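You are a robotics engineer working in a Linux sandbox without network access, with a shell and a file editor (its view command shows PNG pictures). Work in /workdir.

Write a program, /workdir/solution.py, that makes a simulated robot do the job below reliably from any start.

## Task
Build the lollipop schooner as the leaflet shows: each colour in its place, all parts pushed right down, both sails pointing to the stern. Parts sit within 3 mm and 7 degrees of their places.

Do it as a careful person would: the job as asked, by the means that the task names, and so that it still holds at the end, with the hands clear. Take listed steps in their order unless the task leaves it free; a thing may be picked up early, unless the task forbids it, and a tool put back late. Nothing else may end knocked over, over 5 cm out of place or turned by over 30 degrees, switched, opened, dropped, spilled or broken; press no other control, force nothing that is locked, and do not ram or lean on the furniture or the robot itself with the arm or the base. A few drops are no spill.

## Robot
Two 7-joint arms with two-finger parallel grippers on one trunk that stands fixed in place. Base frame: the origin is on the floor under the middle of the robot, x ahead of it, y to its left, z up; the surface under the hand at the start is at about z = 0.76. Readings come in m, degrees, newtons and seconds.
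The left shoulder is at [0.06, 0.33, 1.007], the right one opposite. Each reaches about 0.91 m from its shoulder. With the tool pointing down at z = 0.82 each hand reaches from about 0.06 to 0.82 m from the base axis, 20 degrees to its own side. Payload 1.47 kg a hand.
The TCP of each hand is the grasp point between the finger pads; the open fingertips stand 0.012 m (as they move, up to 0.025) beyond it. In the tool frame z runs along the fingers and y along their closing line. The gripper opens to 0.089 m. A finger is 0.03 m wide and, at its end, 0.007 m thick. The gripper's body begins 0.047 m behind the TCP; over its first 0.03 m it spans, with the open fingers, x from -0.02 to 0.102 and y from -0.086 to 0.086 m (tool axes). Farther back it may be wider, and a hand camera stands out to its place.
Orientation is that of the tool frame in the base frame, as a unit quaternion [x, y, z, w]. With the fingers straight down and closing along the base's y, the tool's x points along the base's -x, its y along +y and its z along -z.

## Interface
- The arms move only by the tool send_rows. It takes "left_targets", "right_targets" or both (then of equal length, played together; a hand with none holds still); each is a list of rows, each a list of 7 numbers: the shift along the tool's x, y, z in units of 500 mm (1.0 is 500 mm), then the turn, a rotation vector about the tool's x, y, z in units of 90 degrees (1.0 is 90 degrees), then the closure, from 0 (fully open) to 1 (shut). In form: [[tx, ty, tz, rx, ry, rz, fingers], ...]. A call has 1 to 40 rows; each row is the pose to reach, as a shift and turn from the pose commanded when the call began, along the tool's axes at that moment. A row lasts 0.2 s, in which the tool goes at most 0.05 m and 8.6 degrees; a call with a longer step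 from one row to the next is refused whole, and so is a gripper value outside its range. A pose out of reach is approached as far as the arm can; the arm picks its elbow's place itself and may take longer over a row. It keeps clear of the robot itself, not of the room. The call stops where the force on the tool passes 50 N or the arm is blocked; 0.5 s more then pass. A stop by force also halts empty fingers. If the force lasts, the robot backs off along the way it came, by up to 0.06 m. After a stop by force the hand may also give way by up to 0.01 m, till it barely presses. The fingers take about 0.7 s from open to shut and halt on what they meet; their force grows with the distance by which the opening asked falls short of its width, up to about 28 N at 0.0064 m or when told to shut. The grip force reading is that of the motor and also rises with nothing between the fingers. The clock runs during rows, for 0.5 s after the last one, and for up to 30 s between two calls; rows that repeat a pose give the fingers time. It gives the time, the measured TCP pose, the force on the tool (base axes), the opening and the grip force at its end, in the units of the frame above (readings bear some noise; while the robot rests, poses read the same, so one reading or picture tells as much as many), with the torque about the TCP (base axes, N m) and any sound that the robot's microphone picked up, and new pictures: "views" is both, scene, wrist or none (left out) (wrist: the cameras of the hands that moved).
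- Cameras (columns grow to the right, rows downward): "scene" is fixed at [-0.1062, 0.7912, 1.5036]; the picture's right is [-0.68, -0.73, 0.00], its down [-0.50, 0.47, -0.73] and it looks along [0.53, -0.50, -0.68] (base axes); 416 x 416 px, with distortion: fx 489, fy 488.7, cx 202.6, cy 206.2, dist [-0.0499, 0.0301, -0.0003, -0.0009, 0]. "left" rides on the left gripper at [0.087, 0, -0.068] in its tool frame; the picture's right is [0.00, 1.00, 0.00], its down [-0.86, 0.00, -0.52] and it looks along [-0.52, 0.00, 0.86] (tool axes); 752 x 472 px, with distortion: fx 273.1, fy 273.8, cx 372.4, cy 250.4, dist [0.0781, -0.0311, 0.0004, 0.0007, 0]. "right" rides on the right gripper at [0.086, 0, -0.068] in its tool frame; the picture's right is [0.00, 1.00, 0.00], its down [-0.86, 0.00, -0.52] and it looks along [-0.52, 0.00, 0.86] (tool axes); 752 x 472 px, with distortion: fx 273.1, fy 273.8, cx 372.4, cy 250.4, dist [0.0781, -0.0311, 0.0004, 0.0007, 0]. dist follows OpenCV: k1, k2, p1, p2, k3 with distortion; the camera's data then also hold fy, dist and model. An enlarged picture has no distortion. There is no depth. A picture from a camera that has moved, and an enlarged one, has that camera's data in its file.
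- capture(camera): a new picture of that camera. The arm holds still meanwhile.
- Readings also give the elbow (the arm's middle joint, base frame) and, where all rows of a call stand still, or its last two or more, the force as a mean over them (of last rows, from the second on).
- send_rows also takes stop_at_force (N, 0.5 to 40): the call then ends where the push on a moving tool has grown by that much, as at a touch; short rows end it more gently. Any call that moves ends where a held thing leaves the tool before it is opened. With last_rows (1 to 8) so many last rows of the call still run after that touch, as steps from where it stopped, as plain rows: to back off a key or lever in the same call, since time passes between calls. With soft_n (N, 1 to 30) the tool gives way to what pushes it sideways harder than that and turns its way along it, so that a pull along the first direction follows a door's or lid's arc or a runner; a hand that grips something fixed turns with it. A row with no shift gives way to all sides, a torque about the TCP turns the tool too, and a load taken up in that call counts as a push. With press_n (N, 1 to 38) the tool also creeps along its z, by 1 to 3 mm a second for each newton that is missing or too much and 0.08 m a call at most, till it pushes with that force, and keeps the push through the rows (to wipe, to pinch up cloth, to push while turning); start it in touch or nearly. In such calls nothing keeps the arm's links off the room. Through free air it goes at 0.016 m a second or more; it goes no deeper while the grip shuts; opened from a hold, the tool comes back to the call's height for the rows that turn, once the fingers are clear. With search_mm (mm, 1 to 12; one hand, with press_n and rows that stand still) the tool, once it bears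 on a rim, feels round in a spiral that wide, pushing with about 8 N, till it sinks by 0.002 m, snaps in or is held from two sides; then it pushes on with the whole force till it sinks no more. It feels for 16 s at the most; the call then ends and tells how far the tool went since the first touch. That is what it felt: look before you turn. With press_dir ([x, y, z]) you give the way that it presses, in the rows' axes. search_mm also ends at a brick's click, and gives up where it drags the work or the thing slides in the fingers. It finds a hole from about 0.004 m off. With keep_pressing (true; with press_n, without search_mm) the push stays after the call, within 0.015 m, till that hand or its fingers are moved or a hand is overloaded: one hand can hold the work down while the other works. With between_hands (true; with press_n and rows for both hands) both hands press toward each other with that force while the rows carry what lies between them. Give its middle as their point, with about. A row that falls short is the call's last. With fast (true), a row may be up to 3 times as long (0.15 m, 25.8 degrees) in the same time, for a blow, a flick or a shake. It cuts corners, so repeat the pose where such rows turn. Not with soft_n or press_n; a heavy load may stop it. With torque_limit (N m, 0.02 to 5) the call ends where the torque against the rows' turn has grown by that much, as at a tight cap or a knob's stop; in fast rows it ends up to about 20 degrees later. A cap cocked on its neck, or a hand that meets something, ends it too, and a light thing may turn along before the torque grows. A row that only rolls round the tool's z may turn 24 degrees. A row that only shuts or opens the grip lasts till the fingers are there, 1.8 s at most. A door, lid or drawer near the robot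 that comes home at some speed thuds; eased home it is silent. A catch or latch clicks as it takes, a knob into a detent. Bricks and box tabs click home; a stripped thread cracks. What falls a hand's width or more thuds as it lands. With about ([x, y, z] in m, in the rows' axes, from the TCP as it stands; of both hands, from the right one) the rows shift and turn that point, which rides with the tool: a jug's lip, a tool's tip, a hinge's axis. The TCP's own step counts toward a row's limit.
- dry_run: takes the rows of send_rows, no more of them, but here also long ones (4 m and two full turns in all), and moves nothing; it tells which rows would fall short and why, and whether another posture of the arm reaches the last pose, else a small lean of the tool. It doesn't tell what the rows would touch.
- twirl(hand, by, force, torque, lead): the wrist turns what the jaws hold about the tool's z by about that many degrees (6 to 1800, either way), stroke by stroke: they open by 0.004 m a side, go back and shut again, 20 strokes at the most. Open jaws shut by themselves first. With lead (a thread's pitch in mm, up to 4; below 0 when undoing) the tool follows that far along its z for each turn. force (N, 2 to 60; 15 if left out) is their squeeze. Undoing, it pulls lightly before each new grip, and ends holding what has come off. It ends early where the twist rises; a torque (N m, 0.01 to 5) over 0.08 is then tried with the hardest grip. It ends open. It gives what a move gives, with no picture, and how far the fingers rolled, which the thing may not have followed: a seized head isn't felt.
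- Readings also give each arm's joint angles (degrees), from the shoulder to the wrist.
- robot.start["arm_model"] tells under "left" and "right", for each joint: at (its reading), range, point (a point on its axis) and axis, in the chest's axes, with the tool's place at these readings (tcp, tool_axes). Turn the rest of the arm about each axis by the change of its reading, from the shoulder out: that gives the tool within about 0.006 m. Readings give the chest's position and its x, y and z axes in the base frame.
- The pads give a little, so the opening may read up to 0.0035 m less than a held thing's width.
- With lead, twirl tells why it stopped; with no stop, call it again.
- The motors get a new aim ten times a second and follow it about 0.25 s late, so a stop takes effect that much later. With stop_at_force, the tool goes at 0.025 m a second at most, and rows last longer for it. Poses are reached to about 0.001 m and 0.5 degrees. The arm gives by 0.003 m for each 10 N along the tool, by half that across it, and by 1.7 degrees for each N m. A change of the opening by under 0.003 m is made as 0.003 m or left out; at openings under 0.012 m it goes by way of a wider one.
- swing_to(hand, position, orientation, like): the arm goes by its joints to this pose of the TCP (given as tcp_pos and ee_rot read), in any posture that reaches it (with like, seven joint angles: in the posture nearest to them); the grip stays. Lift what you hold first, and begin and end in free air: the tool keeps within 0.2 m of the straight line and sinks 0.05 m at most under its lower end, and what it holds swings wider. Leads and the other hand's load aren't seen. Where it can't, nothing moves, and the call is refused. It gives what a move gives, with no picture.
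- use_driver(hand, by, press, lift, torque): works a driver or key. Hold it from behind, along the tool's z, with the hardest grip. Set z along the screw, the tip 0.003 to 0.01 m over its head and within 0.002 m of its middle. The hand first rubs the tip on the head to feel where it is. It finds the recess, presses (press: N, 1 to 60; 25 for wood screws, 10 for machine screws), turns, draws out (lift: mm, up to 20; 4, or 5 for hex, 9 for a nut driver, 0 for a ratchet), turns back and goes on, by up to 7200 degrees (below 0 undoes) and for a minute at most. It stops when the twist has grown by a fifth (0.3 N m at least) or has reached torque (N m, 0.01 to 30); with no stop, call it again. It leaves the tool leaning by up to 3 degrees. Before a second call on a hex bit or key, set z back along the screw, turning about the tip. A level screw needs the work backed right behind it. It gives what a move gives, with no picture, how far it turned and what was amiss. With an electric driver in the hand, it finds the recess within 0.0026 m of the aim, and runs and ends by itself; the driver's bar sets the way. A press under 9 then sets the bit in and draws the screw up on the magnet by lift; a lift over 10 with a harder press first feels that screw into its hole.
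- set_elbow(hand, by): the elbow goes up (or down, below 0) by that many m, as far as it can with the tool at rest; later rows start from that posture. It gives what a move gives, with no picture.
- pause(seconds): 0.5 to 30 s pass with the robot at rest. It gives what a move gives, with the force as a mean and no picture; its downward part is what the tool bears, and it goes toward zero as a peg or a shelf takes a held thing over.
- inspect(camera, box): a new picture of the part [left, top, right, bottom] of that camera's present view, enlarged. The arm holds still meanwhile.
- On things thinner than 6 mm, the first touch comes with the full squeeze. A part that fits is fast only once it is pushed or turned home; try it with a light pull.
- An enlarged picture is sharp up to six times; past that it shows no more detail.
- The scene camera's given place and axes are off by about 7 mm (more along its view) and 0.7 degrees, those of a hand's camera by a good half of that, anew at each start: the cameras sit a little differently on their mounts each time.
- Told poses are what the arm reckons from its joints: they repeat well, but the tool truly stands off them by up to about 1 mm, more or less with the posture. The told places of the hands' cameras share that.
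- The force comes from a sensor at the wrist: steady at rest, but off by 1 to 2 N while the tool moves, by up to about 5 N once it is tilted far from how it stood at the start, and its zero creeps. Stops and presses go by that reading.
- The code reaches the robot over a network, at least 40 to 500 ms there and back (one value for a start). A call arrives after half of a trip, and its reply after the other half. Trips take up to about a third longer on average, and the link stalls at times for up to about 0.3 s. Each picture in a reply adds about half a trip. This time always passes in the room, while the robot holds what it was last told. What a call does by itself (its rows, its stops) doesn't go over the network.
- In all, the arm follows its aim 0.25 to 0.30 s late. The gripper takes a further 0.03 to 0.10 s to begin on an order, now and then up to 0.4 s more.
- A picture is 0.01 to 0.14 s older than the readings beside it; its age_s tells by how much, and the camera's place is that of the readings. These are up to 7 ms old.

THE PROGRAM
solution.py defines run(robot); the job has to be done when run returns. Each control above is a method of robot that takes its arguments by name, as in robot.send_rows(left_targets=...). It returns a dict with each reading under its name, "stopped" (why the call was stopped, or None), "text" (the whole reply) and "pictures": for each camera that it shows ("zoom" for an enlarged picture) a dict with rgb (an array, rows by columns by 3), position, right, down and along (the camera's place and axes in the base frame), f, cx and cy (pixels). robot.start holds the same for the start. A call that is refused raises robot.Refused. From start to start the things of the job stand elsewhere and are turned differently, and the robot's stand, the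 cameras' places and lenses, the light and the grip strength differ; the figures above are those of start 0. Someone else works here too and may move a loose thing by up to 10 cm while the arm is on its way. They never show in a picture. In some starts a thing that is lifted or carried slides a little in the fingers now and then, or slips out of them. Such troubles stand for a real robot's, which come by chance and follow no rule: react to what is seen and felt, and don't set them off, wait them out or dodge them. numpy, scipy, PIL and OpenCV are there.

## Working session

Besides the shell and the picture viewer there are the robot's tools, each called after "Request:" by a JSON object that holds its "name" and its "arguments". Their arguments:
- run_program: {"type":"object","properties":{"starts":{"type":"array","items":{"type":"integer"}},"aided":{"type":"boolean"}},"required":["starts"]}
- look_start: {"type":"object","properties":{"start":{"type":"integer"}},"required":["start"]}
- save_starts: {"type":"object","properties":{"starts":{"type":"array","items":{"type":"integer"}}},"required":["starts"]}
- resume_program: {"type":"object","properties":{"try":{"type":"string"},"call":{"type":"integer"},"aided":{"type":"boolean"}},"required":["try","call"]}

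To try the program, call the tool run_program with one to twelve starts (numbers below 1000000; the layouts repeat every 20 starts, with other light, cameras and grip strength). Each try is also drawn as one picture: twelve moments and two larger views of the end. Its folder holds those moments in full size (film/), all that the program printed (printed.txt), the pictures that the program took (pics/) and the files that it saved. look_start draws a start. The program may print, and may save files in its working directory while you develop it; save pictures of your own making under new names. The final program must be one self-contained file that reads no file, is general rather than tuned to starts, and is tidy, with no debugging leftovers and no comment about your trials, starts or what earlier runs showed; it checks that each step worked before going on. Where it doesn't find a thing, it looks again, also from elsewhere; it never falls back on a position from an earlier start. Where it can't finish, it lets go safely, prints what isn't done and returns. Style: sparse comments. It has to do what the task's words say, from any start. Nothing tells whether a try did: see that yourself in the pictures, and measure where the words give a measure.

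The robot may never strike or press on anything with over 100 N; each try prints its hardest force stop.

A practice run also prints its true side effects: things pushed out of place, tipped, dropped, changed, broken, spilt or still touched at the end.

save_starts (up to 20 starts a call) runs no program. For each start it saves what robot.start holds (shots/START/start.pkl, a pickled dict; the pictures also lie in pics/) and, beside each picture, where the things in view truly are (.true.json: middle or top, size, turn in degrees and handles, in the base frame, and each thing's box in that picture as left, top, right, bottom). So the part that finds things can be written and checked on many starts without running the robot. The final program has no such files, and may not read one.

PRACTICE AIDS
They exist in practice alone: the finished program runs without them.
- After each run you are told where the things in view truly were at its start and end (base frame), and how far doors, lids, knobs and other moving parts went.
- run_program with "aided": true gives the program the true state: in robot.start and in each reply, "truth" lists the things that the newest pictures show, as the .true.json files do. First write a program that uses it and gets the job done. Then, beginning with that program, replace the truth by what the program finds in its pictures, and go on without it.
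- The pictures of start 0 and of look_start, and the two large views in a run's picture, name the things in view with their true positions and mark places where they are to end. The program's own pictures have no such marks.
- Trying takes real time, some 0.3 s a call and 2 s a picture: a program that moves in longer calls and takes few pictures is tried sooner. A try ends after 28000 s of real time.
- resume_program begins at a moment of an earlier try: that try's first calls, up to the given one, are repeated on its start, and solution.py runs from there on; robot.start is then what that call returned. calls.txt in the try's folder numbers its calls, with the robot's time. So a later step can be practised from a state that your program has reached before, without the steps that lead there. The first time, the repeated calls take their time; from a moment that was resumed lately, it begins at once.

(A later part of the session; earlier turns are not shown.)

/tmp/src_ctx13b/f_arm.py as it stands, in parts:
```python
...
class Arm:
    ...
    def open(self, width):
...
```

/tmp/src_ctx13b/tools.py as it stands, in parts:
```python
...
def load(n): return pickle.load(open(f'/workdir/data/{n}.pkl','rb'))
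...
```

View /workdir/v/a.jpg

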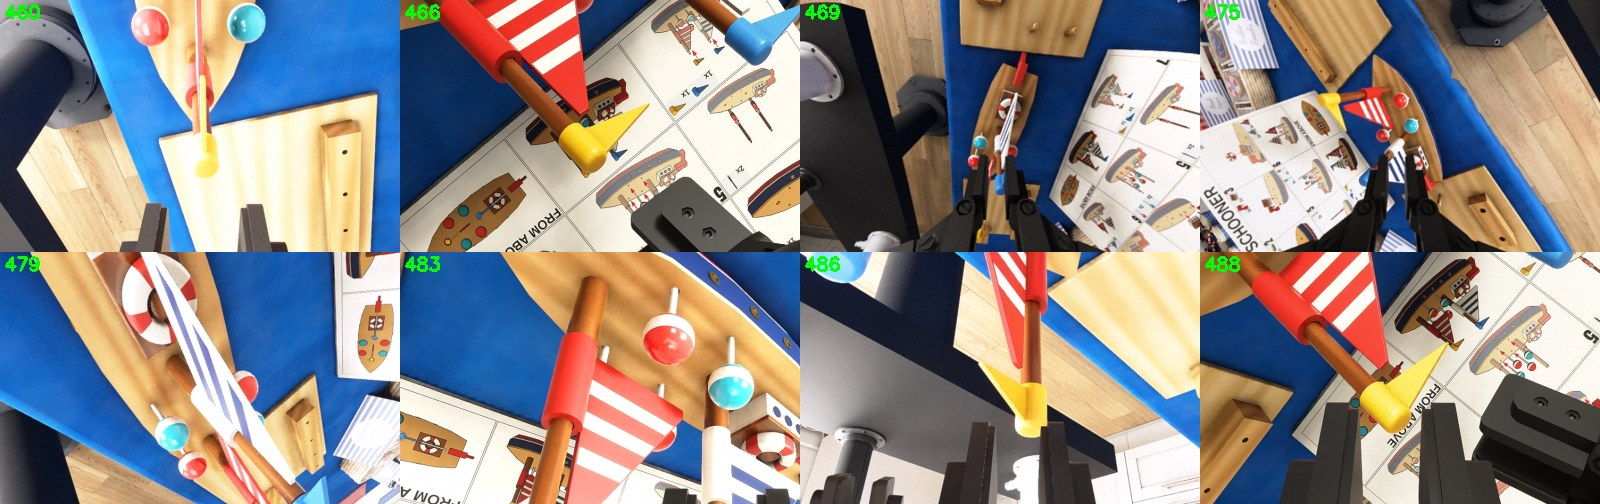

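```bash
cd /workdir; ls; ls runs | sed 's/_start.*//' | uniq -c | tr '\n' ';'; echo; ls src t* 2>/dev/null | head -80; cat src/zdev.py | head -80
```

```text
__pycache__
bb.sh
build.sh
chk.py
data
dd.sh
dp.sh
dr.sh
lg.sh
ll.py
ov.py
pics
pp.sh
runs
shots
solution.py
src
start0
tr.sh
v
      1 002;      1 003;      1 004;      1 006;      1 007;      1 008;      1 009;      1 010;      1 011;      1 012;      1 013;      1 014;      2 015;      2 016;     10 017;     11 018;      2 019;      2 020;      2 021;      2 022;      4 023;      1 024;      1 025;      1 026;      4 027;      6 028;      1 029;      1 030;      1 031;      1 032;      1 033;      1 034;      1 035;      6 036;      1 037;      6 038;      1 039;      6 040;      1 041;      1 042;      6 045;      1 046;     10 047;      6 048;      1 049;      6 050;      1 051;     10 052;     10 053;      3 054;     10 055;     10 056;      3 057;     10 058;
tr.sh

src:
a_math.py
b_kin.py
blocked.py
c_shapes.py
cal.py
close.py
close0.py
d_vision.py
det.py
dev0.py
dev1.py
dev2.py
dev_collect.py
drop.py
dry.py
e_room.py
f_arm.py
g_find.py
gather.py
gmm.py
h_search.py
i_plan.py
j_job.py
label.py
lg.py
meas.py
mock.py
plan0.py
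shapefit.py
sheet.py
st.py
sub.py
tools.py
why.py
zdev.py


import pickle, time, traceback, sys, os
np.set_printoptions(precision=1,suppress=True,linewidth=200)
LOGF=open('log.txt','w',buffering=1); DEV=dict(n=0,t=0,depth=0,truth=[],fit=0,t0=time.time(),B=None,cpu=0)
os.makedirs('ov',exist_ok=True)
def log(*a): print(f"{DEV['n']:4d} {DEV['t']:5.0f} "+'  '*DEV['depth']+' '.join(map(str,a)),file=LOGF)
NAMES={'boat hull':'hull','red rudder':'rudder','white cabin':'cabin','small lifebuoy':'lifebuoy'}
class Spy:
    def __init__(s,r): s.r=r; s.start=r.start; s.Refused=r.Refused
    def __getattr__(s,k):
        def f(**kw):
            DEV['n']+=1
            try: r=getattr(s.r,k)(**kw)
            except s.r.Refused as e: log('REFUSED',k,str(e)[:200]); raise
            DEV['t']=r.get('time',DEV['t'])
            if r.get('truth') and r.get('pictures'): DEV['truth']=r['truth']
            if r.get('stopped') or 'press_n' in kw: log('STOP',k,str(r.get('stopped'))[:150],{a:b for a,b in kw.items() if 'targets' not in a and a not in('like','position','orientation')})
            for l in r.get('text','').split('\n'):
                if any(w in l.lower() for w in ('click','thud','sound','heard','crack')): log('SOUND',l[:150])
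            return r
        return f
def terr(t):
    c=[u for u in DEV['truth'] if NAMES.get(u['name'],u['name'])==t.kind]
    if not c: return ''
    u=min(c,key=lambda u:norm(t.middle-u['centre']))
    return f"err{(t.middle-u['centre'])*1e3} tilt {angle(t.T[:3,2],Z):.0f}/{u['tilt']}"
def overlay(view,things,scene):
    im=np.clip(view.rgb,0,255).astype('uint8')
    for t in things:
        P,n,c,_=outline(t,view,scene,2000)
        if len(P):
            for u in np.round(view.project(apply(t.T,P))[0]).astype(int): im[u[1]-1:u[1]+1,u[0]-1:u[0]+1]=(0,255,0)
    return im
_fit=fit
def fit(priors,views,scene,*a,**k):
    before={t:t.T for t in priors}; _fit(priors,views,scene,*a,**k)
    who=sys._getframe(1).f_code.co_name
    if who=='refit': who=sys._getframe(2).f_code.co_name
    if who=='best': return
    DEV['fit']+=1
    for t in priors:
        d=t.middle-apply(before[t],t.shape.middle)
        log(f"fit{DEV['fit']} {who} {t.kind} sup {t.support:.2f}/{t.lines} moved{d*1e3} {gap(before[t],t.T)[1]:.1f}deg {terr(t)}")
    if who!='look_over':
        sc=list(priors)+[t for t in scene if t not in priors]
        ims=[cv2.resize(overlay(v,list(priors),sc),(752,472)) for v in views[:12]]
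        ims+=[0*ims[0]]*(len(ims)%2*(len(ims)>1))
        cv2.imwrite(f"ov/{DEV['fit']:03d}_{who}.jpg",np.vstack([np.hstack(ims[i:i+2]) for i in range(0,len(ims),2)])[...,::-1])
def brief(a):
    if isinstance(a,Thing): return a.kind
    if isinstance(a,Arm): return a.side
    if isinstance(a,Place): return a.name
    if isinstance(a,Choice): return f"{a.arm.side} cost {a.cost:.1f} w{a.width*1e3:.0f} tilts {[round(angle(T[:3,2],-Z)) for T in a.poses]} at{a.tool[:3,3]*1e3}"
    if isinstance(a,(bool,np.bool_,str)) or a is None: return str(a)
    if isinstance(a,(float,int)): return f'{a:.3g}'
    if isinstance(a,tuple): return ' '.join(map(brief,a))
    if isinstance(a,np.ndarray) and a.shape==(3,): return str(a*1e3)
    return ''
def dump():
    B=DEV['B']; th=[t for t in B.room.things if t.kind in SHAPES]
    pickle.dump(dict(things=[(t.kind,t.T) for t in th],inside=B.room.inside,walls=B.room.walls.astype('f2'),mishaps=B.room.mishaps,front=B.room.front,mounted={p.name:th.index(t) for p,t in B.mounted.items()},
        missing=[(t.kind,t.T) for t in B.missing],arms=[dict(q=a.q,T=a.T,width=a.width,closure=a.closure,pinch=a.pinch,grip=a.grip,mount=a.mount,balance=a.balance,load=th.index(a.load) if a.load else None) for a in B.arms]),open(f"state{DEV['n']}.pkl",'wb'))
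def restore(B,f):
    S=pickle.load(open(f,'rb')); B.room.things=th=[Thing(*t) for t in S['things']]; B.room.inside,B.room.front=S['inside'],S['front']; B.room.walls=S.get('walls',B.room.walls)
    B.hull=th[0]; B.boards=th[1:3]; B.mounted={p:th[S['mounted'][p.name]] for p in PLACES if p.name in S['mounted']}; B.missing=[Thing(*t) for t in S['missing']]
    for a,d in zip(B.arms,S['arms']): a.__dict__.update(d); a.load=None if d['load'] is None else th[d['load']]
def trace(cls,name):
    f=getattr(cls,name,None)
    if f is None: return
    def g(s,*a,**k):
        if cls is not Arm: DEV['B']=s
        log('>',name,brief(s) if cls is Arm else '',brief(a)); DEV['depth']+=1; c=time.process_time()
        try: r=f(s,*a,**k)
        except Trouble as e:
            if not hasattr(e,'logged'): log('TROUBLE',e); e.logged=1; dump()
            raise
        finally: DEV['depth']-=1
        x=''
        if name=='close_on': x=f"width {a[0].width*1e3:.1f}"
```

```bash
cd /workdir && cat src/j_job.py
```

```text
# ---------------------------------------------------------------- the job

# Where a part goes in the hull's frame, over what stretch it is guided, and how far it may drop at the end (mm).
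Place = collections.namedtuple('Place', 'name kind at travel slack mast', defaults=(0, None))
MAIN_MAST, FOREMAST = Place('main mast', 'mast', (0, 0, 0), 23), Place('foremast', 'mast', (102, 0, 0), 23)
STEPS = [
    [Place('rudder', 'rudder', (-110, 0, 0), 19, 4), Place('cabin', 'cabin', (-57.5, 0, 0), 9, 2)],
    [Place('lifebuoy', 'lifebuoy', (-57.5, 0, 32), 9, 3)],
    [MAIN_MAST, FOREMAST],
    [Place('aft port lollipop', 'red lollipop', (22, 33, 41), 24),
     Place('fore port lollipop', 'teal lollipop', (70, 33, 41), 24),
     Place('aft starboard lollipop', 'teal lollipop', (22, -33, 41), 24),
     Place('fore starboard lollipop', 'red lollipop', (70, -33, 41), 24)],
    [Place('mainsail', 'white sail', (0, 0, 45.5), 120, 0, MAIN_MAST),
     Place('foresail', 'red sail', (102, 0, 45.5), 120, 0, FOREMAST)],
    [Place('main pennant', 'blue pennant', (0, 0, 150), 15, 0, MAIN_MAST),
     Place('fore pennant', 'yellow pennant', (102, 0, 150), 15, 0, FOREMAST)]]
PLACES = [place for step in STEPS for place in step]
NARROW, LIFT, MARGINS = 0.014, 0.055, (2 * MM, 1.1 * MM)
LEVEL = spread([3, 3, 0.7], [0.1, 0.1, 1.5])


def hover_height(place):
    return (max(place.travel, 28 if place.kind == 'rudder' else 0) + 18) * MM


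def whereabouts(thing, margin=0.012):
    return round_about(apply(thing.T, thing.shape.corners[::7]), margin)


def plain(thing):
    """Whether the last fit found the thing's edges; those of the white sail vanish before white paper."""
    return thing.support > (0.38 if thing.kind == 'white sail' else 0.5) and thing.lines > 15


class Astray(Trouble):
    pass


class Scene:
    """Keeps track of where the things are."""

    def __init__(self, robot):
        self.room = Room()
        self.arms = left, right = [Arm(robot, side, self.room) for side in ('left', 'right')]
        left.other, right.other = right, left
        self.hull, self.boards, self.mounted, self.missing = None, [], {}, []
        self.tries, self.doubted, self.troubles = collections.Counter(), [], []

    def loose(self):
        taken = [self.hull, *self.boards, *self.mounted.values(), *(arm.load for arm in self.arms)]
        return [t for t in self.room.things if t not in taken]

    def lose(self, part):
        self.room.things.remove(part)
        self.mounted = {place: t for place, t in self.mounted.items() if t is not part}
        self.missing.append(part)
        for arm in self.arms:
            if arm.load is part:
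                arm.hold(None)

    def refit(self, priors, views, ranges, **options):
        """Fits the things; one that is not found stays as it was, and what is mounted moves with the hull."""
        before = {thing: thing.T for thing in [self.hull, *priors]}
        for fixture, height in zip([self.hull] + self.boards, (DECK, BOARD, BOARD)):
            if fixture in priors:
                fixture.T = pose([*fixture.T[:2, 3], self.room.table + height * MM]) @ turn(Z, heading(fixture.T[:, 0]))
        fit(priors, views, self.room.things, ranges, **options)
        for thing in priors:
            if not plain(thing):
                thing.T = before[thing]
        for thing in self.mounted.values():
            if thing not in priors:
                thing.T = self.hull.T @ inv(before[self.hull]) @ thing.T

    def overview(self, aside=0):
        for arm, y in zip(self.arms, (0.42, -0.08)):
            T = frame([0.39 + aside / 2, y + aside, self.room.table + 0.4], -Z, Y)
            q = arm.posture(T, self.room.things, near=arm.q)[0]
            if q is not None:
                arm.travel(q)
        return [arm.picture() for arm in self.arms]

    def outline_of(self, kind, views, height, taken):
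        T, score = match_outline(views, kind, self.room.table + height * MM, self.room.front, taken)
        if score < 0.35:
            raise Trouble(f'the {kind} is not to be seen')
        return T

    def views_of(self, centre, radius, bearing=0):
        """Pictures of a place from all sides."""
        points = centre + radius * np.array(box((-0.7, 0, 0.7), (-0.7, 0, 0.7), (0,)))
        arms = sorted((arm for arm in self.arms if not arm.load), key=lambda arm: norm(arm.chain.shoulder - centre))
        distances, views = np.array([1, 1.17, 1.4]) * (0.13 + radius), []
        hiders = [t for t in self.room.things if t.kind in SHAPES]
        for arm in arms:
            if not arm.other.load:
                arm.make_room([frame(centre + [0, dy, 0.2], -Z, Y) for dy in (-0.12, 0.12)])
            arm.open(NARROW)
            for way in (level(bearing + a, rise) for a, rise in ((72, 52), (0, 66), (288, 52), (180, 55))):
                if arm.look_at(points, distances, lambda w: (angle(w, way) / 20) ** 2, hiders):
                    views.append(arm.picture(round_about(centre, radius) if radius < 0.1 else None))
            if len(views) > 2:
                break
        return views

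    def survey(self, aside):
        room = self.room
        room.things = []
        for arm in self.arms:
            arm.open(NARROW)
            arm.line(shifted(arm.T, Z * (room.table + 0.38 - arm.T[2, 3])), step=0.045)
        views = self.overview(aside)
        room.front, self.boards = front_edge(views, room.table), []
        for _ in range(2):
            T = self.outline_of('lollipop board', views, BOARD, self.boards)
            self.boards.append(Thing('lollipop board', T @ turn(Z, 180 * (T[0, 0] < 0))))
        right, left = sorted(self.boards, key=lambda t: t.T[1, 3])
        self.boards = [Thing('lollipop board', right.T), Thing('rigging board', left.T)]
        room.front = max(room.front, min(apply(t.T, t.shape.corners)[:, 0].min() for t in self.boards) - 0.04)
        self.hull = Thing('hull', self.outline_of('hull', views, DECK, self.boards))
        room.things = fixtures = [self.hull] + self.boards
        fit({t: spread([8, 8, 0.2], [0.05, 0.05, 2]) for t in fixtures}, views, [], (16, 10, 6, 4))
        for arm in self.arms:
            balance_colours(arm, views, fixtures)
        map_clutter(room, views)
        room.things = fixtures + [Thing('unknown', t.T, Shape([Piece(box((-130, 130), (-145, 145), (0, top)), ANY)], 30))
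                                  for t, top in zip(self.boards, (100, 195))]
        close = [self.views_of(t.T[:3, 3] + 0.03 * Z, 0.165) for t in self.boards]
        views += close[0] + close[1]
        deck = apply(self.hull.T, MM * np.array(box((-124, 25, 174), (-50, 50), (1,))))
        for arm, bearing in zip(self.arms, (120, 240)):
            if arm.look_at(deck, (0.27, 0.33, 0.4), lambda w: (angle(w, level(bearing, 55)) / 25) ** 2, fixtures):
                views.append(arm.picture(deck))
        room.things = list(fixtures)
        for ranges in ((14, 9, 5, 3, 2, 1.5), (3, 2, 1.5)):
            for view in views:
                view.T = view.tool @ view.arm.mount
            fit({t: spread([30, 30, 0.2], [0.05, 0.05, 3]) for t in fixtures}, views, [], ranges,
                {arm: spread(5, 0.4) for arm in self.arms})
        for arm in self.arms:
            balance_colours(arm, views, fixtures)
        map_clutter(room, views)
        self.missing = [Thing(p.kind, self.boards[p.kind.split()[-1] in ('mast', 'sail', 'pennant')].T) for p in PLACES]
        for board, pictures in zip(self.boards, close):
            self.search(pictures, board.T[:3, 3], 0.25, [t for t in self.missing if t.T is board.T])
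        map_clutter(room, views)

    def search(self, views, centre, radius, wanted):
        found = Search(self.room, views, centre, radius, self.room.things).find([t.kind for t in wanted], wanted)
        for thing in found:
            alike = [t for t in self.missing if t.kind == thing.kind]
            self.missing.remove(min(alike, key=lambda t: norm(t.middle - thing.middle)))
            self.room.things.append(thing)
        if found:
            fit({t: spread(2, 6) for t in found}, views, self.room.things, (3, 2, 1.5))
        for pennant in (t for t in found if 'pennant' in t.kind):
            if turn_over(pennant, views + self.end_views(pennant), self.room.things):
                fit({pennant: spread(2, 6)}, views, self.room.things, (3, 2, 1.5))

    def end_views(self, pennant):
        """Pictures of the ends of a pennant that lies on its side."""
        views, hiders = [], [t for t in self.room.things if t is not pennant]
        for z, outward in PENNANT_ENDS if abs(pennant.T[2, 2]) < 0.6 else []:
            points, axis = apply(pennant.T, MM * np.array(rod(5.5, z, z, sides=6))), outward * pennant.T[:3, 2]
            for arm in sorted(self.arms, key=lambda arm: norm(arm.chain.shoulder - pennant.middle)):
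                if not arm.load and arm.look_at(points, (0.16, 0.22, 0.3), lambda way: 16 * (1 - way @ axis) ** 2, hiders):
                    views.append(arm.picture(whereabouts(pennant, 0.03)))
                    break
        return views

    def look_over(self, centre, radius, bearing=0):
        """Brings the knowledge of a place up to date and looks there for what is missing."""
        views = self.views_of(centre, radius, bearing)
        if len(views) < 2:
            return
        for fixture in [self.hull] + self.boards:
            if fixture.distance(centre[None], 0.3)[0] < radius:
                self.refit({fixture: LEVEL}, views, (8, 4, 2), steady=True)
                if fixture.support < 0.4 and fixture.lines > 100:
                    return self.find_again(fixture)
        for thing in self.loose():
            if norm((thing.middle - centre)[:2]) < radius + 0.03:
                fit({thing: spread(1.5, 4)}, views, self.room.things, (3, 2, 1.5), steady=True)
                if thing.support < 0.55 and thing.lines > 40:
                    self.lose(thing)
        self.search(views, centre, radius + 0.03, list(self.missing))

    def find_again(self, fixture):
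        """Finds the hull or a board after it has been moved."""
        views, before = self.overview(RNG.uniform(-0.05, 0.05)), fixture.T
        others = [t for t in [self.hull] + self.boards if t is not fixture]
        T = self.outline_of(fixture.kind, views, (before[2, 3] - self.room.table) / MM, others)
        fixture.T = min(T, T @ turn(Z, 180 * (fixture is not self.hull)), key=lambda T: gap(T, before)[1])
        fit({fixture: spread([8, 8, 0.2], [0.05, 0.05, 2])}, views, others, (16, 10, 6, 4, 2))
        riders = self.mounted.values() if fixture is self.hull else [
            t for t in self.loose() if fixture.shape.distance(apply(inv(before), t.middle[None]) * [1, 1, 0], 1)[0] == 0]
        for thing in riders:
            thing.T = fixture.T @ inv(before) @ thing.T

    def locate(self, part):
        """Looks for a missing part where it was last known to be, and then all along the table."""
        last = np.r_[max(part.middle[0], self.room.front + 0.06), part.middle[1], self.room.table + 0.025]
        sweep = [np.array([self.room.front + 0.17, y, last[2]]) for y in np.arange(-0.45, 0.8, 0.24)]
        places = [(last, 0.125, 0), (last, 0.17, 40)] + [(p, 0.18, 20) for p in sorted(sweep, key=lambda p: norm(p - last))]
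        for place in places:
            if part in self.missing:
                self.look_over(*place)
        if part in self.missing:
            raise Trouble(f'the {part.kind} is nowhere to be seen')

    def goal(self, place):
        """Where the part belongs, going by the mast as it stands if it sits on one."""
        if place.mast in self.mounted:
            mast = self.mounted[place.mast].T
            return frame(apply(mast, place.at[2] * MM * Z), mast[:3, 2], self.hull.T[:3, 1])
        return self.hull.T @ pose(np.array(place.at) * MM)

    def error(self, place, part):
        """How far the part is above and beside its place, and by how many degrees it is turned and leans."""
        goal = self.goal(place)
        like, foot = nearest_like(part.kind, goal, part.T), -41 * MM * Z * ('lollipop' in part.kind)
        offset, D = (apply(part.T, foot) - apply(goal, foot)) @ goal[:3, :3], inv(like) @ part.T
        return offset[2], norm(offset[:2]), abs(np.degrees(rotvec(D[:3, :3])[2])), angle(D[:3, 2], Z)

    def sits(self, place, part, leeway=1.0):
        return np.less(self.error(place, part), leeway * np.array([2.6 * MM, 3 * MM, 3.5, 7])).all()

    def guided(self, place, part):
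        """Whether the part is on its pin or in its hole, however far."""
        high, aside, _, lean = self.error(place, part)
        return high < (place.travel - 2) * MM and aside < 6 * MM and lean < 12

    def covered(self, place):
        return any(p.at[:2] == place.at[:2] and p.at[2] > place.at[2] for p in self.mounted)

    def base_priors(self, place):
        mast = self.mounted.get(place.mast)
        if mast:
            return {mast: spread([1.2, 1.2, 0.7], 2, lever=mast.T[:3, 3] - 0.012 * Z - mast.middle)}
        return {self.hull: LEVEL}

    def watch(self, arm, points, subjects, later=(), unlike=None, twice=False):
        """Pictures of the points from two sides: by the other arm and, if they show there, by the arm as it stands."""
        def penalty(way):
            slant = 8 * (way[2] - 0.52) ** 2
            return slant + (4 * (way @ first) ** 2 if unlike is None else 2 * (way @ first) ** 2 + 5 * (way @ unlike) ** 4)

        hiders, window = [t for t in self.room.things if t not in subjects], round_about(points, 0.022)
        eye = arm.camera().eye
        first = unit(eye - points.mean(0))
        blind = not arm.camera().sees(points, hiders).any() or any(t.distance(eye[None], 1)[0] < 0.04 for t in hiders)
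        views = [] if blind else [arm.picture(window)]
        arm.other.open(NARROW)
        for _ in range(2 if blind or twice else 1):
            if arm.other.look_at(points, (0.17, 0.22, 0.3), penalty, hiders, arm.bodies([arm.T, *later])):
                views.append(arm.other.picture(window))
                first, unlike = 0 * Z, unit(views[-1].eye - points.mean(0))
        return views or [arm.picture(window)]


class Builder(Scene):
    def grip_prior(self, arm, slip=1):
        return spread([2.5 * slip, 0.7, 2.5 * slip], [2.5, 5 * slip, 2.5], arm.T, apply(arm.T, 0.014 * Z) - arm.load.middle)

    def see_load(self, arm, views, priors=None):
        """Finds the held part in the views, also if it has slid in the fingers."""
        part = arm.load
        self.refit({part: self.grip_prior(arm), **(priors or {})}, views, (7, 4, 2.5, 1.5))
        if part.support < 0.6:
            held, pivot = arm.T @ arm.grip, apply(arm.T, 0.014 * Z)
            slides = RNG.normal(size=(3000, 6)) * [0.009, 0.001, 0.009, 0.06, 0.45, 0.06] * RNG.random((3000, 1)) ** 0.5
            poses = np.array([about(pivot, pose(R=arm.T[:3, :3]) @ twist(s) @ pose(R=arm.T[:3, :3].T)) @ held for s in slides])
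            others = [t for t in self.room.things if t is not part]
< truncated lines 277-407 >
...] > 20:
                self.room.mishaps.append(T)
                arm.line(shifted(arm.T, 0.015 * Z))
                return False
            near = shifted(T, up * (place.travel + 5) * MM)
            if shifts < 3 and np.greater(gap(arm.T, near), (4 * MM, 2.5)).any():
                level_with = shifted(near, up * max(0, (arm.T - near)[:3, 3] @ up))
                arm.line(level_with, near, step=0.006, stop_at_force=4)
                shifts += 1
                continue
            unlike, tip = unit(views[-1].eye - mouth), apply(arm.grip, mouth_of(place) - place.travel * MM * Z)
            aside = next_aim([apply(miss, tip) - apply(T, tip) for miss in misses], unlike)
            for _ in range(2 if stick else 1):
                if self.lower(arm, place, shifted(T, aside + up * short), short, [shifted(near, aside)]):
                    return True
                late = place.travel * MM - (arm.T - T)[:3, 3] @ up
                if 'sail' in part.kind and late > 20 * MM and self.ease_down(arm, place, site):
                    return True
                arm.line(shifted(arm.T, up * ((near - arm.T)[:3, 3] @ up)), step=0.004)
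                shifts, misses = 1, misses + [shifted(T, aside)]
                # A touch that comes late shows that the part is nearer to the camera than it seemed.
                hint = -np.clip(late / unlike[2], -3 * MM, 3 * MM) * unlike * [1, 1, 0]
                if norm(hint - aside) < MM or abs(late) > 5 * MM:
                    break
                aside = hint
        self.room.mishaps.append(misses[0])
        raise Trouble(f'the {place.name} does not go on')

    def lower(self, arm, place, T, short=0, via=()):
        """Pushes the part down its guide till the tool is at T, `short` of home; says whether it got there."""
        def left():
            return (arm.T - T)[:3, 3] @ up

        def at_mouth():
            return left() + short > (place.travel - 4) * MM

        def push_home(force):
            if left() > 1 * MM:
                arm.line(shifted(arm.T, -up * (left() + 2 * MM)), step=0.003, stop_at_force=force, soft_n=2.5)

        firm, up = arm.pinch != BALL, self.goal(place)[:3, 2]
        arm.line(*via, shifted(T, -2 * MM * up), step=0.004, stop_at_force=4 if firm else 3)
        if firm and left() + short < (place.travel + 3) * MM:
            push_home(9)
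            if at_mouth():
                arm.rows([arm.T] * 3, press_n=8, search_mm=3, press_dir=(-up @ arm.T[:3, :3]).tolist())
        elif left() + short < (place.travel - 3) * MM:
            push_home(5)
        return left() < 2.5 * MM and arm.grasps(arm.pinch)

    def ease_down(self, arm, place, site):
        """Straightens and lowers a sail that binds, as pulling back would lift the mast. Gives False if it is not on it."""
        part, priors = arm.load, self.base_priors(place)
        later = [nearest_like(part.kind, self.goal(place), part.T) @ inv(arm.grip)]
        views = self.watch(arm, apply(part.T, key_points(part.kind)), [part, *priors], later)
        if arm.grasps(arm.pinch) and self.see_load(arm, views, priors):
            arm.hold(part)
            if not self.guided(place, part):
                return False
            T, up = nearest_like(part.kind, self.goal(place), part.T) @ inv(arm.grip), self.goal(place)[:3, 2]
            short, straight = min(site.shortfall(arm, T), 15 * MM), shifted(T, up * ((arm.T - T)[:3, 3] @ up))
            self.lower(arm, place, shifted(T, up * short), short, [straight])
        return True

    def let_go(self, arm, gape=GAPE):
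        arm.hold(None)
        arm.open(max(arm.pinch, arm.width) + gape)
        arm.line(backed(arm.T, STANDOFF), step=0.01)

    def verify(self, arm, place):
        """Measures how the part sits; unless it is home, it counts as loose again."""
        part, unlike = self.mounted[place], None
        for _ in range(2):
            part.T = nearest_like(part.kind, self.goal(place), part.T)
            priors = self.base_priors(place)
            views = self.watch(arm, apply(part.T, key_points(part.kind, True)), [part, *priors], unlike=unlike)
            self.refit({part: spread([1.5, 1.5, 4], [3, 3, 8]), **priors}, views, (6, 3.5, 2, 1.5))
            if plain(part) and self.sits(place, part):
                return
            unlike = unit(views[-1].eye - part.middle)
        del self.mounted[place]
        if not plain(part):
            self.lose(part)
        raise Trouble(f'the {place.name} does not sit right')

    def mount(self, part, place, source, choice):
        arm, astray = self.pick(part, source, choice), False
        for _ in range(5):
            site = self.place_site(place, part, [arm], pinch_of(arm), 1 * MM)
            q = site.handy(arm)
            if q is None:
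                arm = self.pass_on(arm, place)
                continue
            arm.travel(q)
            try:
                done = self.insert(arm, place, site)
            except Astray:
                if astray and place.mast in self.mounted:
                    self.lose(self.mounted[place.mast])
                    raise
                astray = True
                self.find_again(self.hull)
                continue
            if done:
                self.mounted[place] = part
                self.let_go(arm, site.widest(arm))
                return self.verify(arm, place)
        raise Trouble(f'no way to hold the {part.kind} for its place')

    def adjust(self, part, place):
        """Turns and pushes home a part that is on its guide already; says whether there was a way to take it."""
        site = Site(self.arms, part, part.T, pinches_of(part.kind), 0, None, 1.5 * MM)
        way_home = nearest_like(part.kind, self.goal(place), part.T) @ inv(part.T)
        for choice in choose(site.pinches, [site], 100):
            T = way_home @ choice.poses[0]
            if clearance(hand_shape(choice.width + site.gape), T[None], site.things)[0] > MM and reachable(choice, [site]):
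                arm = self.grip(part, site, choice)
                self.lower(arm, place, nearest_like(part.kind, self.goal(place), part.T) @ inv(arm.grip))
                self.mounted[place] = part
                self.let_go(arm, site.gape)
                self.verify(arm, place)
                return True
        return False

    def set_down(self, arm):
        """Lays the load on a free spot, as flat as the grip allows and handy for its place, or else on whatever is below."""
        arm.dismiss_other()
        part, depth = arm.load, arm.T[2, 3] - self.room.table
        place = next(p for p in PLACES if p.kind == part.kind and p not in self.mounted)
        rests, fingers = np.array(Model(part.kind).rests), arm.grip[2, :3]
        spots = (T for lean in (0, 0.4, 1, 3) for T in resting_places(self.room, part, unit(rests + lean * fingers))[:25])
        options = ((T, Site([arm], part, T, pinch_of(arm), LIFT, 0.012).handy(arm)) for T in spots)
        for k, (T, q) in enumerate(o for o in options if o[1] is not None):
            part.T = T
            handy = k > 5 or self.plan(part, place, MARGINS[0])
            arm.carry()
            if handy and arm.reach(q):
                depth = LIFT + 4 * MM
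                break
        arm.line(shifted(arm.T, -depth * Z), step=0.005, stop_at_force=3)
        self.let_go(arm)
        self.lose(part)

    def push(self, part):
        """Pushes or rolls the part into the open with the shut fingers; says whether there was a way."""
        for arm, q, T, stroke, rolls in ways_to_push(self.arms, part, min(self.tries['stalled', part.kind], 3)):
            arm.dismiss_other()
            arm.open(0)
            arm.travel(q)
            arm.make_room([T, shifted(T, stroke)])
            T = shifted(T, (self.look_again(arm, part) @ T - T)[:3, 3] * [1, 1, 0])
            touched = arm.line(shifted(T, 0.045 * Z), shifted(T, 4 * MM * Z), step=0.004, stop_at_force=2.5)
            touched = touched or arm.line(shifted(T, -5 * MM * rolls * Z), step=0.0015, stop_at_force=2.5)
            if rolls and touched:
                arm.line(arm.T, arm.T, shifted(arm.T, stroke), step=0.003, press_n=4, press_dir=(-arm.T[2, :3]).tolist())
            elif not rolls:
                start = shifted(arm.T, 1.5 * MM * Z * bool(touched))
                if arm.line(start, shifted(start, stroke), step=0.003, stop_at_force=4):
                    self.tries['stalled', part.kind] += 1
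                arm.line(shifted(arm.T, -2 * MM * unit(stroke)))
            arm.line(shifted(arm.T, 0.05 * Z), step=0.01)
            self.lose(part)
            return True
        return False

    def free(self, part):
        """Moves a part that cannot be taken as it lies, or a neighbour that hems it in."""
        neighbours = [t for t in self.loose() if t is not part and clearance(part.shape, part.T[None], [t], 0.03)[0] < 0.025]
        for thing in sorted([part] + neighbours, key=lambda t: self.tries[t.kind]):
            self.tries[thing.kind] += 1
            for margin in MARGINS:
                site = self.pick_site(thing, margin)
                for choice in choose(site.pinches, [site])[:30]:
                    if reachable(choice, [site]):
                        return self.set_down(self.pick(thing, site, choice))
            if self.push(thing):
                return None
        self.lose(part)
        raise Trouble(f'the {part.kind} cannot be taken')

    def do_next(self, places):
        for part in [t for t in self.missing if t.kind in [p.kind for p in places]]:
            self.locate(part)
        pairs = [(part, place) for place in places for part in self.loose() if part.kind == place.kind]
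        for part, place in pairs:
            if self.guided(place, part):
                self.tries[place] += 1
                if not self.sits(place, part) and self.tries[place] < 3 and self.adjust(part, place):
                    return None
                if self.sits(place, part, 1.5) or self.covered(place):
                    self.mounted[place] = part
                    return None
        for margin in MARGINS:
            for place in places:
                plans = [(plan, part) for part, p in pairs if p is place and (plan := self.plan(part, place, margin))]
                if plans:
                    (_, source, choice), part = min(plans, key=lambda o: o[0][0])
                    self.tries[place] = 0
                    return self.mount(part, place, source, choice)
        return self.free(pairs[RNG.integers(len(pairs))][0])

    def check_all(self):
        """Looks the boat over; what does not sit right counts as loose again."""
        views = self.views_of(apply(self.hull.T, [0, 0, 0.06]), 0.14)
        self.refit({self.hull: LEVEL}, views, (8, 4, 2))
        if not plain(self.hull):
            self.find_again(self.hull)
            raise Trouble('the boat is not where it was')
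        doubtful = []
        for place, part in self.mounted.items():
            fit({part: spread(2, [3, 3, 8])}, views, self.room.things, (4, 2.5, 1.5), steady=True)
            hidden = self.covered(place) and not place.mast
            if not (hidden or self.tries[place] > 2 or (plain(part) and self.sits(place, part))):
                doubtful.append(place)
        for place in doubtful:
            self.verify(self.look_closer(self.mounted[place]), place)

    def look_closer(self, part):
        points, hiders = apply(part.T, key_points(part.kind, True)), [t for t in self.room.things if t is not part]
        for arm in sorted(self.arms, key=lambda arm: norm(arm.chain.shoulder - part.middle)):
            if arm.look_at(points, (0.17, 0.22, 0.3), lambda way: 5 * (way[2] - 0.55) ** 2, hiders):
                break
        return arm

    def recover(self):
        """Frees the hands after something went wrong."""
        for arm in self.arms:
            arm.line(shifted(arm.T, 0.02 * Z), step=0.005, stop_at_force=8)
            if arm.load and not arm.grasps(arm.pinch):
                self.lose(arm.load)
        for arm in self.arms:
            if arm.load:
                self.set_down(arm)

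    def work(self):
        """Does the next thing that is due; says whether all is done."""
        if any(arm.load for arm in self.arms):
            self.recover()
        for step in STEPS:
            if places := [place for place in step if place not in self.mounted]:
                self.do_next(places)
                return False
        self.check_all()
        return True

    def attempt(self, action, *arguments):
        try:
            return action(*arguments)
        except Exception as trouble:
            print(f'Trouble: {trouble}.')
            self.troubles.append(str(trouble))
            return False

    def hopeless(self):
        return len(self.troubles) > 30 or any(self.troubles.count(trouble) > 7 for trouble in self.troubles)

    def build(self):
        if any(self.attempt(self.survey, aside) is None for aside in (0, 0.07, -0.07)):
            for _ in range(70):
                if self.hopeless() or self.attempt(self.work):
                    break
        if any(arm.load for arm in self.arms):
            self.attempt(self.recover)
        for arm in self.arms:
            self.attempt(arm.park)
        undone = [place.name for place in PLACES if place not in self.mounted or not self.sits(place, self.mounted[place], 1.5)]
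        print('Not done: ' + ', '.join(undone) + '.' if undone else 'The schooner is built.')


def key_points(kind, mounted=False):
    """Points of a part that a picture has to show."""
    points = {'rudder': [(0, 0, 0), (0, 0, 14), (-30, 0, -30), (10, 0, 8)],
              'cabin': box((-24, 24), (-18, 18), (4,)) + [(0, 0, 33)],
              'lifebuoy': box((-14, 14), (-14, 14), (2,)),
              'mast': [(0, 0, z) for z in ((3, 45, 100, 160) if mounted else (-20, 0, 25, 50))],
              'lollipop': [(0, 0, z) for z in ((-38, -22, 0, 10) if mounted else (-64, -52, 0))],
              'sail': [(0, 0, 0), (0, 0, 25), (0, 0, 50), (-55, 0, 10)],
              'pennant': [(0, 0, -8), (0, 0, 2), (0, 0, 19), (-36, 0, 11)]}
    return np.array(points[kind.split()[-1]]) * MM


def mouth_of(place):
    """Where, in the seated part's frame, it first meets its guide."""
    return np.array([0, 0, {'lollipop': -39, 'mast': 2, 'rudder': 2}.get(place.kind.split()[-1], place.travel + 2)]) * MM


def next_aim(misses, sight):
    """A small offset that keeps off the spots that missed; pictures tell least along their line of sight."""
    offsets = np.array([r * MM * level(a) for r in np.arange(0, 3.1, 0.25) for a in range(0, 360, 15)])
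    costs = (offsets ** 2).sum(1) / MM ** 2 - 0.6 * (offsets @ level(heading(sight)) / MM) ** 2
    for miss in misses:
        costs += 8 * np.exp(-(norm((offsets - miss)[:, :2], axis=1) / (1.1 * MM)) ** 3)
    return offsets[costs.argmin()]


def run(robot):
    Builder(robot).build()
```

```bash
cd /workdir; grep -n "'mast'\|sail\|pennant" src/c_shapes.py | head -40; sed -n 80,140p src/zdev.py; tail -12 runs/058_start235/calls.txt | cut -c1-200; python3 - <<'E'
import json,glob
f=sorted(glob.glob('/workdir/shots/*/pics/*scene*.true.json'))[0]
d=json.load(open(f)); 
for t in (d if isinstance(d,list) else d.get('things',d)):
    print(t)
E
```

```text
193:def sail_shape(foot, colour, stripe):
203:def pennant_shape(colour):
254:    'rudder': rudder_shape(), 'cabin': cabin_shape(), 'lifebuoy': buoy_shape(), 'mast': mast_shape(),
256:    'white sail': sail_shape(92, WHITE, NAVY), 'red sail': sail_shape(72, RED, WHITE),
257:    'blue pennant': pennant_shape(BLUE), 'yellow pennant': pennant_shape(YELLOW)}
262:    'rigging board': [('mast', (-70, y, 27)) for y in (19, -56)] + [('sail', (x, -100, 0)) for x in (10, 75)]}
        if name=='close_on': x=f"width {a[0].width*1e3:.1f}"
        if name=='lower': x=f"left {(a[0].T-a[2])[:3,3]*1e3} F{a[0].force} w{a[0].width*1e3:.1f}"
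        if name=='verify': dump()
        if name=='verify' and a[-1] in s.mounted: e=s.error(a[-1],s.mounted[a[-1]]); x=f"high {e[0]*1e3:.1f} aside {e[1]*1e3:.1f} twist {e[2]:.1f} lean {e[3]:.1f}"
        if x or r is not None or time.process_time()-c>8: log('<',name,brief(r),x,f'cpu {time.process_time()-c:.0f}')
        return r
    setattr(cls,name,g)
for n_ in 'survey look_over find_again locate plan pick close_on pass_on insert ease_down lower let_go mount verify see_load recover set_down push free adjust check_all'.split(): trace(Builder,n_)
trace(Arm,'park')
_to=turn_over
def turn_over(t,*a):
    r=_to(t,*a)
    if r: log('FLIP',t.kind)
    return r
_ho=hole_offset
def hole_offset(c,r,V,s):
    d=_ho(c,r,V,s); log('HOLE',d*1e3,[(round(heading(v.eye-c)),round(90-angle(v.eye-c,Z))) for v in V]); return d
_shut=Arm.shut
def shut(s,w):
    r=_shut(s,w)
    if not r: log('SHUT',s.width,s.squeeze)
    return r
Arm.shut=shut
_bo=Arm.back_out
def back_out(s):
    r=_bo(s); log('BACKOUT' if r else 'noroute',s.side); return r
Arm.back_out=back_out
class Cap(BaseException): pass
_attempt=Builder.attempt
def attempt(s,*a):
    if len(s.troubles)>=DEV.get('cap',5) or time.time()-DEV['t0']>2600: log('CAP'); dump(); raise Cap()
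    def guarded(*b):
        try: return a[0](*b)
        except Trouble: raise
        except Exception: log('CRASH',traceback.format_exc()); dump(); raise
    return _attempt(s,guarded,*a[1:])
Builder.attempt=attempt
def run(robot):
    try:
        if 'left' not in robot.start.get('pictures',{}) or 'right' not in robot.start['pictures']:
            robot.start['pictures']={c:robot.capture(camera=c)['pictures'][c] for c in ('left','right')}
        B=Builder(Spy(robot))
        if os.path.exists('/workdir/hook.py'): exec(open('/workdir/hook.py').read(),dict(globals(),B=B,robot=robot))
        else: B.build()
    except Cap: print('CAP')
    except BaseException: log(traceback.format_exc()); print(traceback.format_exc()[-600:])
    log('END real',round(time.time()-DEV['t0']),'cpu',round(time.process_time()))
    print('calls',DEV['n'],'time',round(DEV['t']),'real',round(time.time()-DEV['t0']),'cpu',round(time.process_time()))
447 774.1 s send_rows
448 777.8 s swing_to
449 777.9 s capture
450 779.9 s swing_to
451 779.9 s capture
452 782.1 s swing_to
453 782.2 s capture
454 785.9 s swing_to
455 785.9 s capture
456 789.6 s swing_to
457 791.9 s swing_to
458 794.0 s swing_to
{'name': 'boat hull', 'centre': [0.454, 0.245, 0.789], 'size': [0.298, 0.1, 0.059], 'yaw': 10.0, 'tilt': 0, 'foot_top_z': [0.76, 0.819], 'box': [161, 170, 282, 245]}
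{'name': 'mast', 'centre': [0.381, 0.524, 0.867], 'size': [0.016, 0.016, 0.188], 'yaw': -88.0, 'tilt': 0, 'foot_top_z': [0.773, 0.961], 'box': [118, 228, 136, 295]}
{'name': 'red sail', 'centre': [0.529, 0.442, 0.817], 'size': [0.081, 0.018, 0.098], 'yaw': -88.0, 'tilt': 1, 'foot_top_z': [0.768, 0.867], 'box': [106, 197, 138, 247]}
{'name': 'yellow pennant', 'centre': [0.411, 0.579, 0.779], 'size': [0.047, 0.014, 0.021], 'yaw': -171.0, 'tilt': 0, 'foot_top_z': [0.769, 0.79], 'box': [90, 298, 109, 315]}
{'name': 'mast', 'centre': [0.383, 0.449, 0.867], 'size': [0.016, 0.016, 0.188], 'yaw': -88.0, 'tilt': 0, 'foot_top_z': [0.773, 0.961], 'box': [154, 205, 167, 273]}
{'name': 'white sail', 'centre': [0.463, 0.449, 0.817], 'size': [0.101, 0.018, 0.098], 'yaw': -88.0, 'tilt': 1, 'foot_top_z': [0.767, 0.867], 'box': [118, 213, 157, 269]}
{'name': 'blue pennant', 'centre': [0.332, 0.611, 0.779], 'size': [0.047, 0.014, 0.021], 'yaw': -73.0, 'tilt': 0, 'foot_top_z': [0.769, 0.79], 'box': [101, 329, 120, 354]}
{'name': 'red lollipop', 'centre': [0.502, 0.009, 0.782], 'size': [0.027, 0.026, 0.078], 'yaw': -16.0, 'tilt': 90, 'foot_top_z': [0.769, 0.795], 'box': [255, 143, 282, 157]}
{'name': 'teal lollipop', 'centre': [0.484, -0.072, 0.778], 'size': [0.027, 0.026, 0.078], 'yaw': -14.0, 'tilt': 80, 'foot_top_z': [0.758, 0.797], 'box': [282, 132, 307, 149]}
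{'name': 'teal lollipop', 'centre': [0.494, -0.095, 0.778], 'size': [0.027, 0.026, 0.078], 'yaw': 170.0, 'tilt': 80, 'foot_top_z': [0.753, 0.803], 'box': [287, 126, 309, 145]}
{'name': 'red lollipop', 'centre': [0.528, -0.125, 0.811], 'size': [0.027, 0.026, 0.078], 'yaw': -89.0, 'tilt': 0, 'foot_top_z': [0.772, 0.85], 'box': [291, 103, 302, 122]}
{'name': 'white cabin', 'centre': [0.425, 0.023, 0.786], 'size': [0.054, 0.042, 0.035], 'yaw': 24.0, 'tilt': 0, 'foot_top_z': [0.769, 0.804], 'box': [276, 156, 303, 178]}
{'name': 'small lifebuoy', 'centre': [0.456, -0.139, 0.775], 'size': [0.04, 0.038, 0.012], 'yaw': 69.0, 'tilt': 0, 'foot_top_z': [0.769, 0.781], 'box': [311, 132, 327, 143]}
{'name': 'red rudder', 'centre': [0.401, -0.076, 0.775], 'size': [0.054, 0.014, 0.054], 'yaw': -105.0, 'tilt': 84, 'foot_top_z': [0.765, 0.785], 'box': [306, 152, 337, 165]}
{'name': 'lollipop board', 'centre': [0.453, -0.096, 0.785], 'size': [0.27, 0.24, 0.051], 'yaw': -89.0, 'tilt': 0, 'foot_top_z': [0.76, 0.811], 'box': [240, 107, 368, 195]}
{'name': 'rigging board', 'centre': [0.452, 0.507, 0.782], 'size': [0.27, 0.24, 0.045], 'yaw': -88.0, 'tilt': 0, 'foot_top_z': [0.76, 0.805], 'box': [27, 213, 211, 359]}
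```

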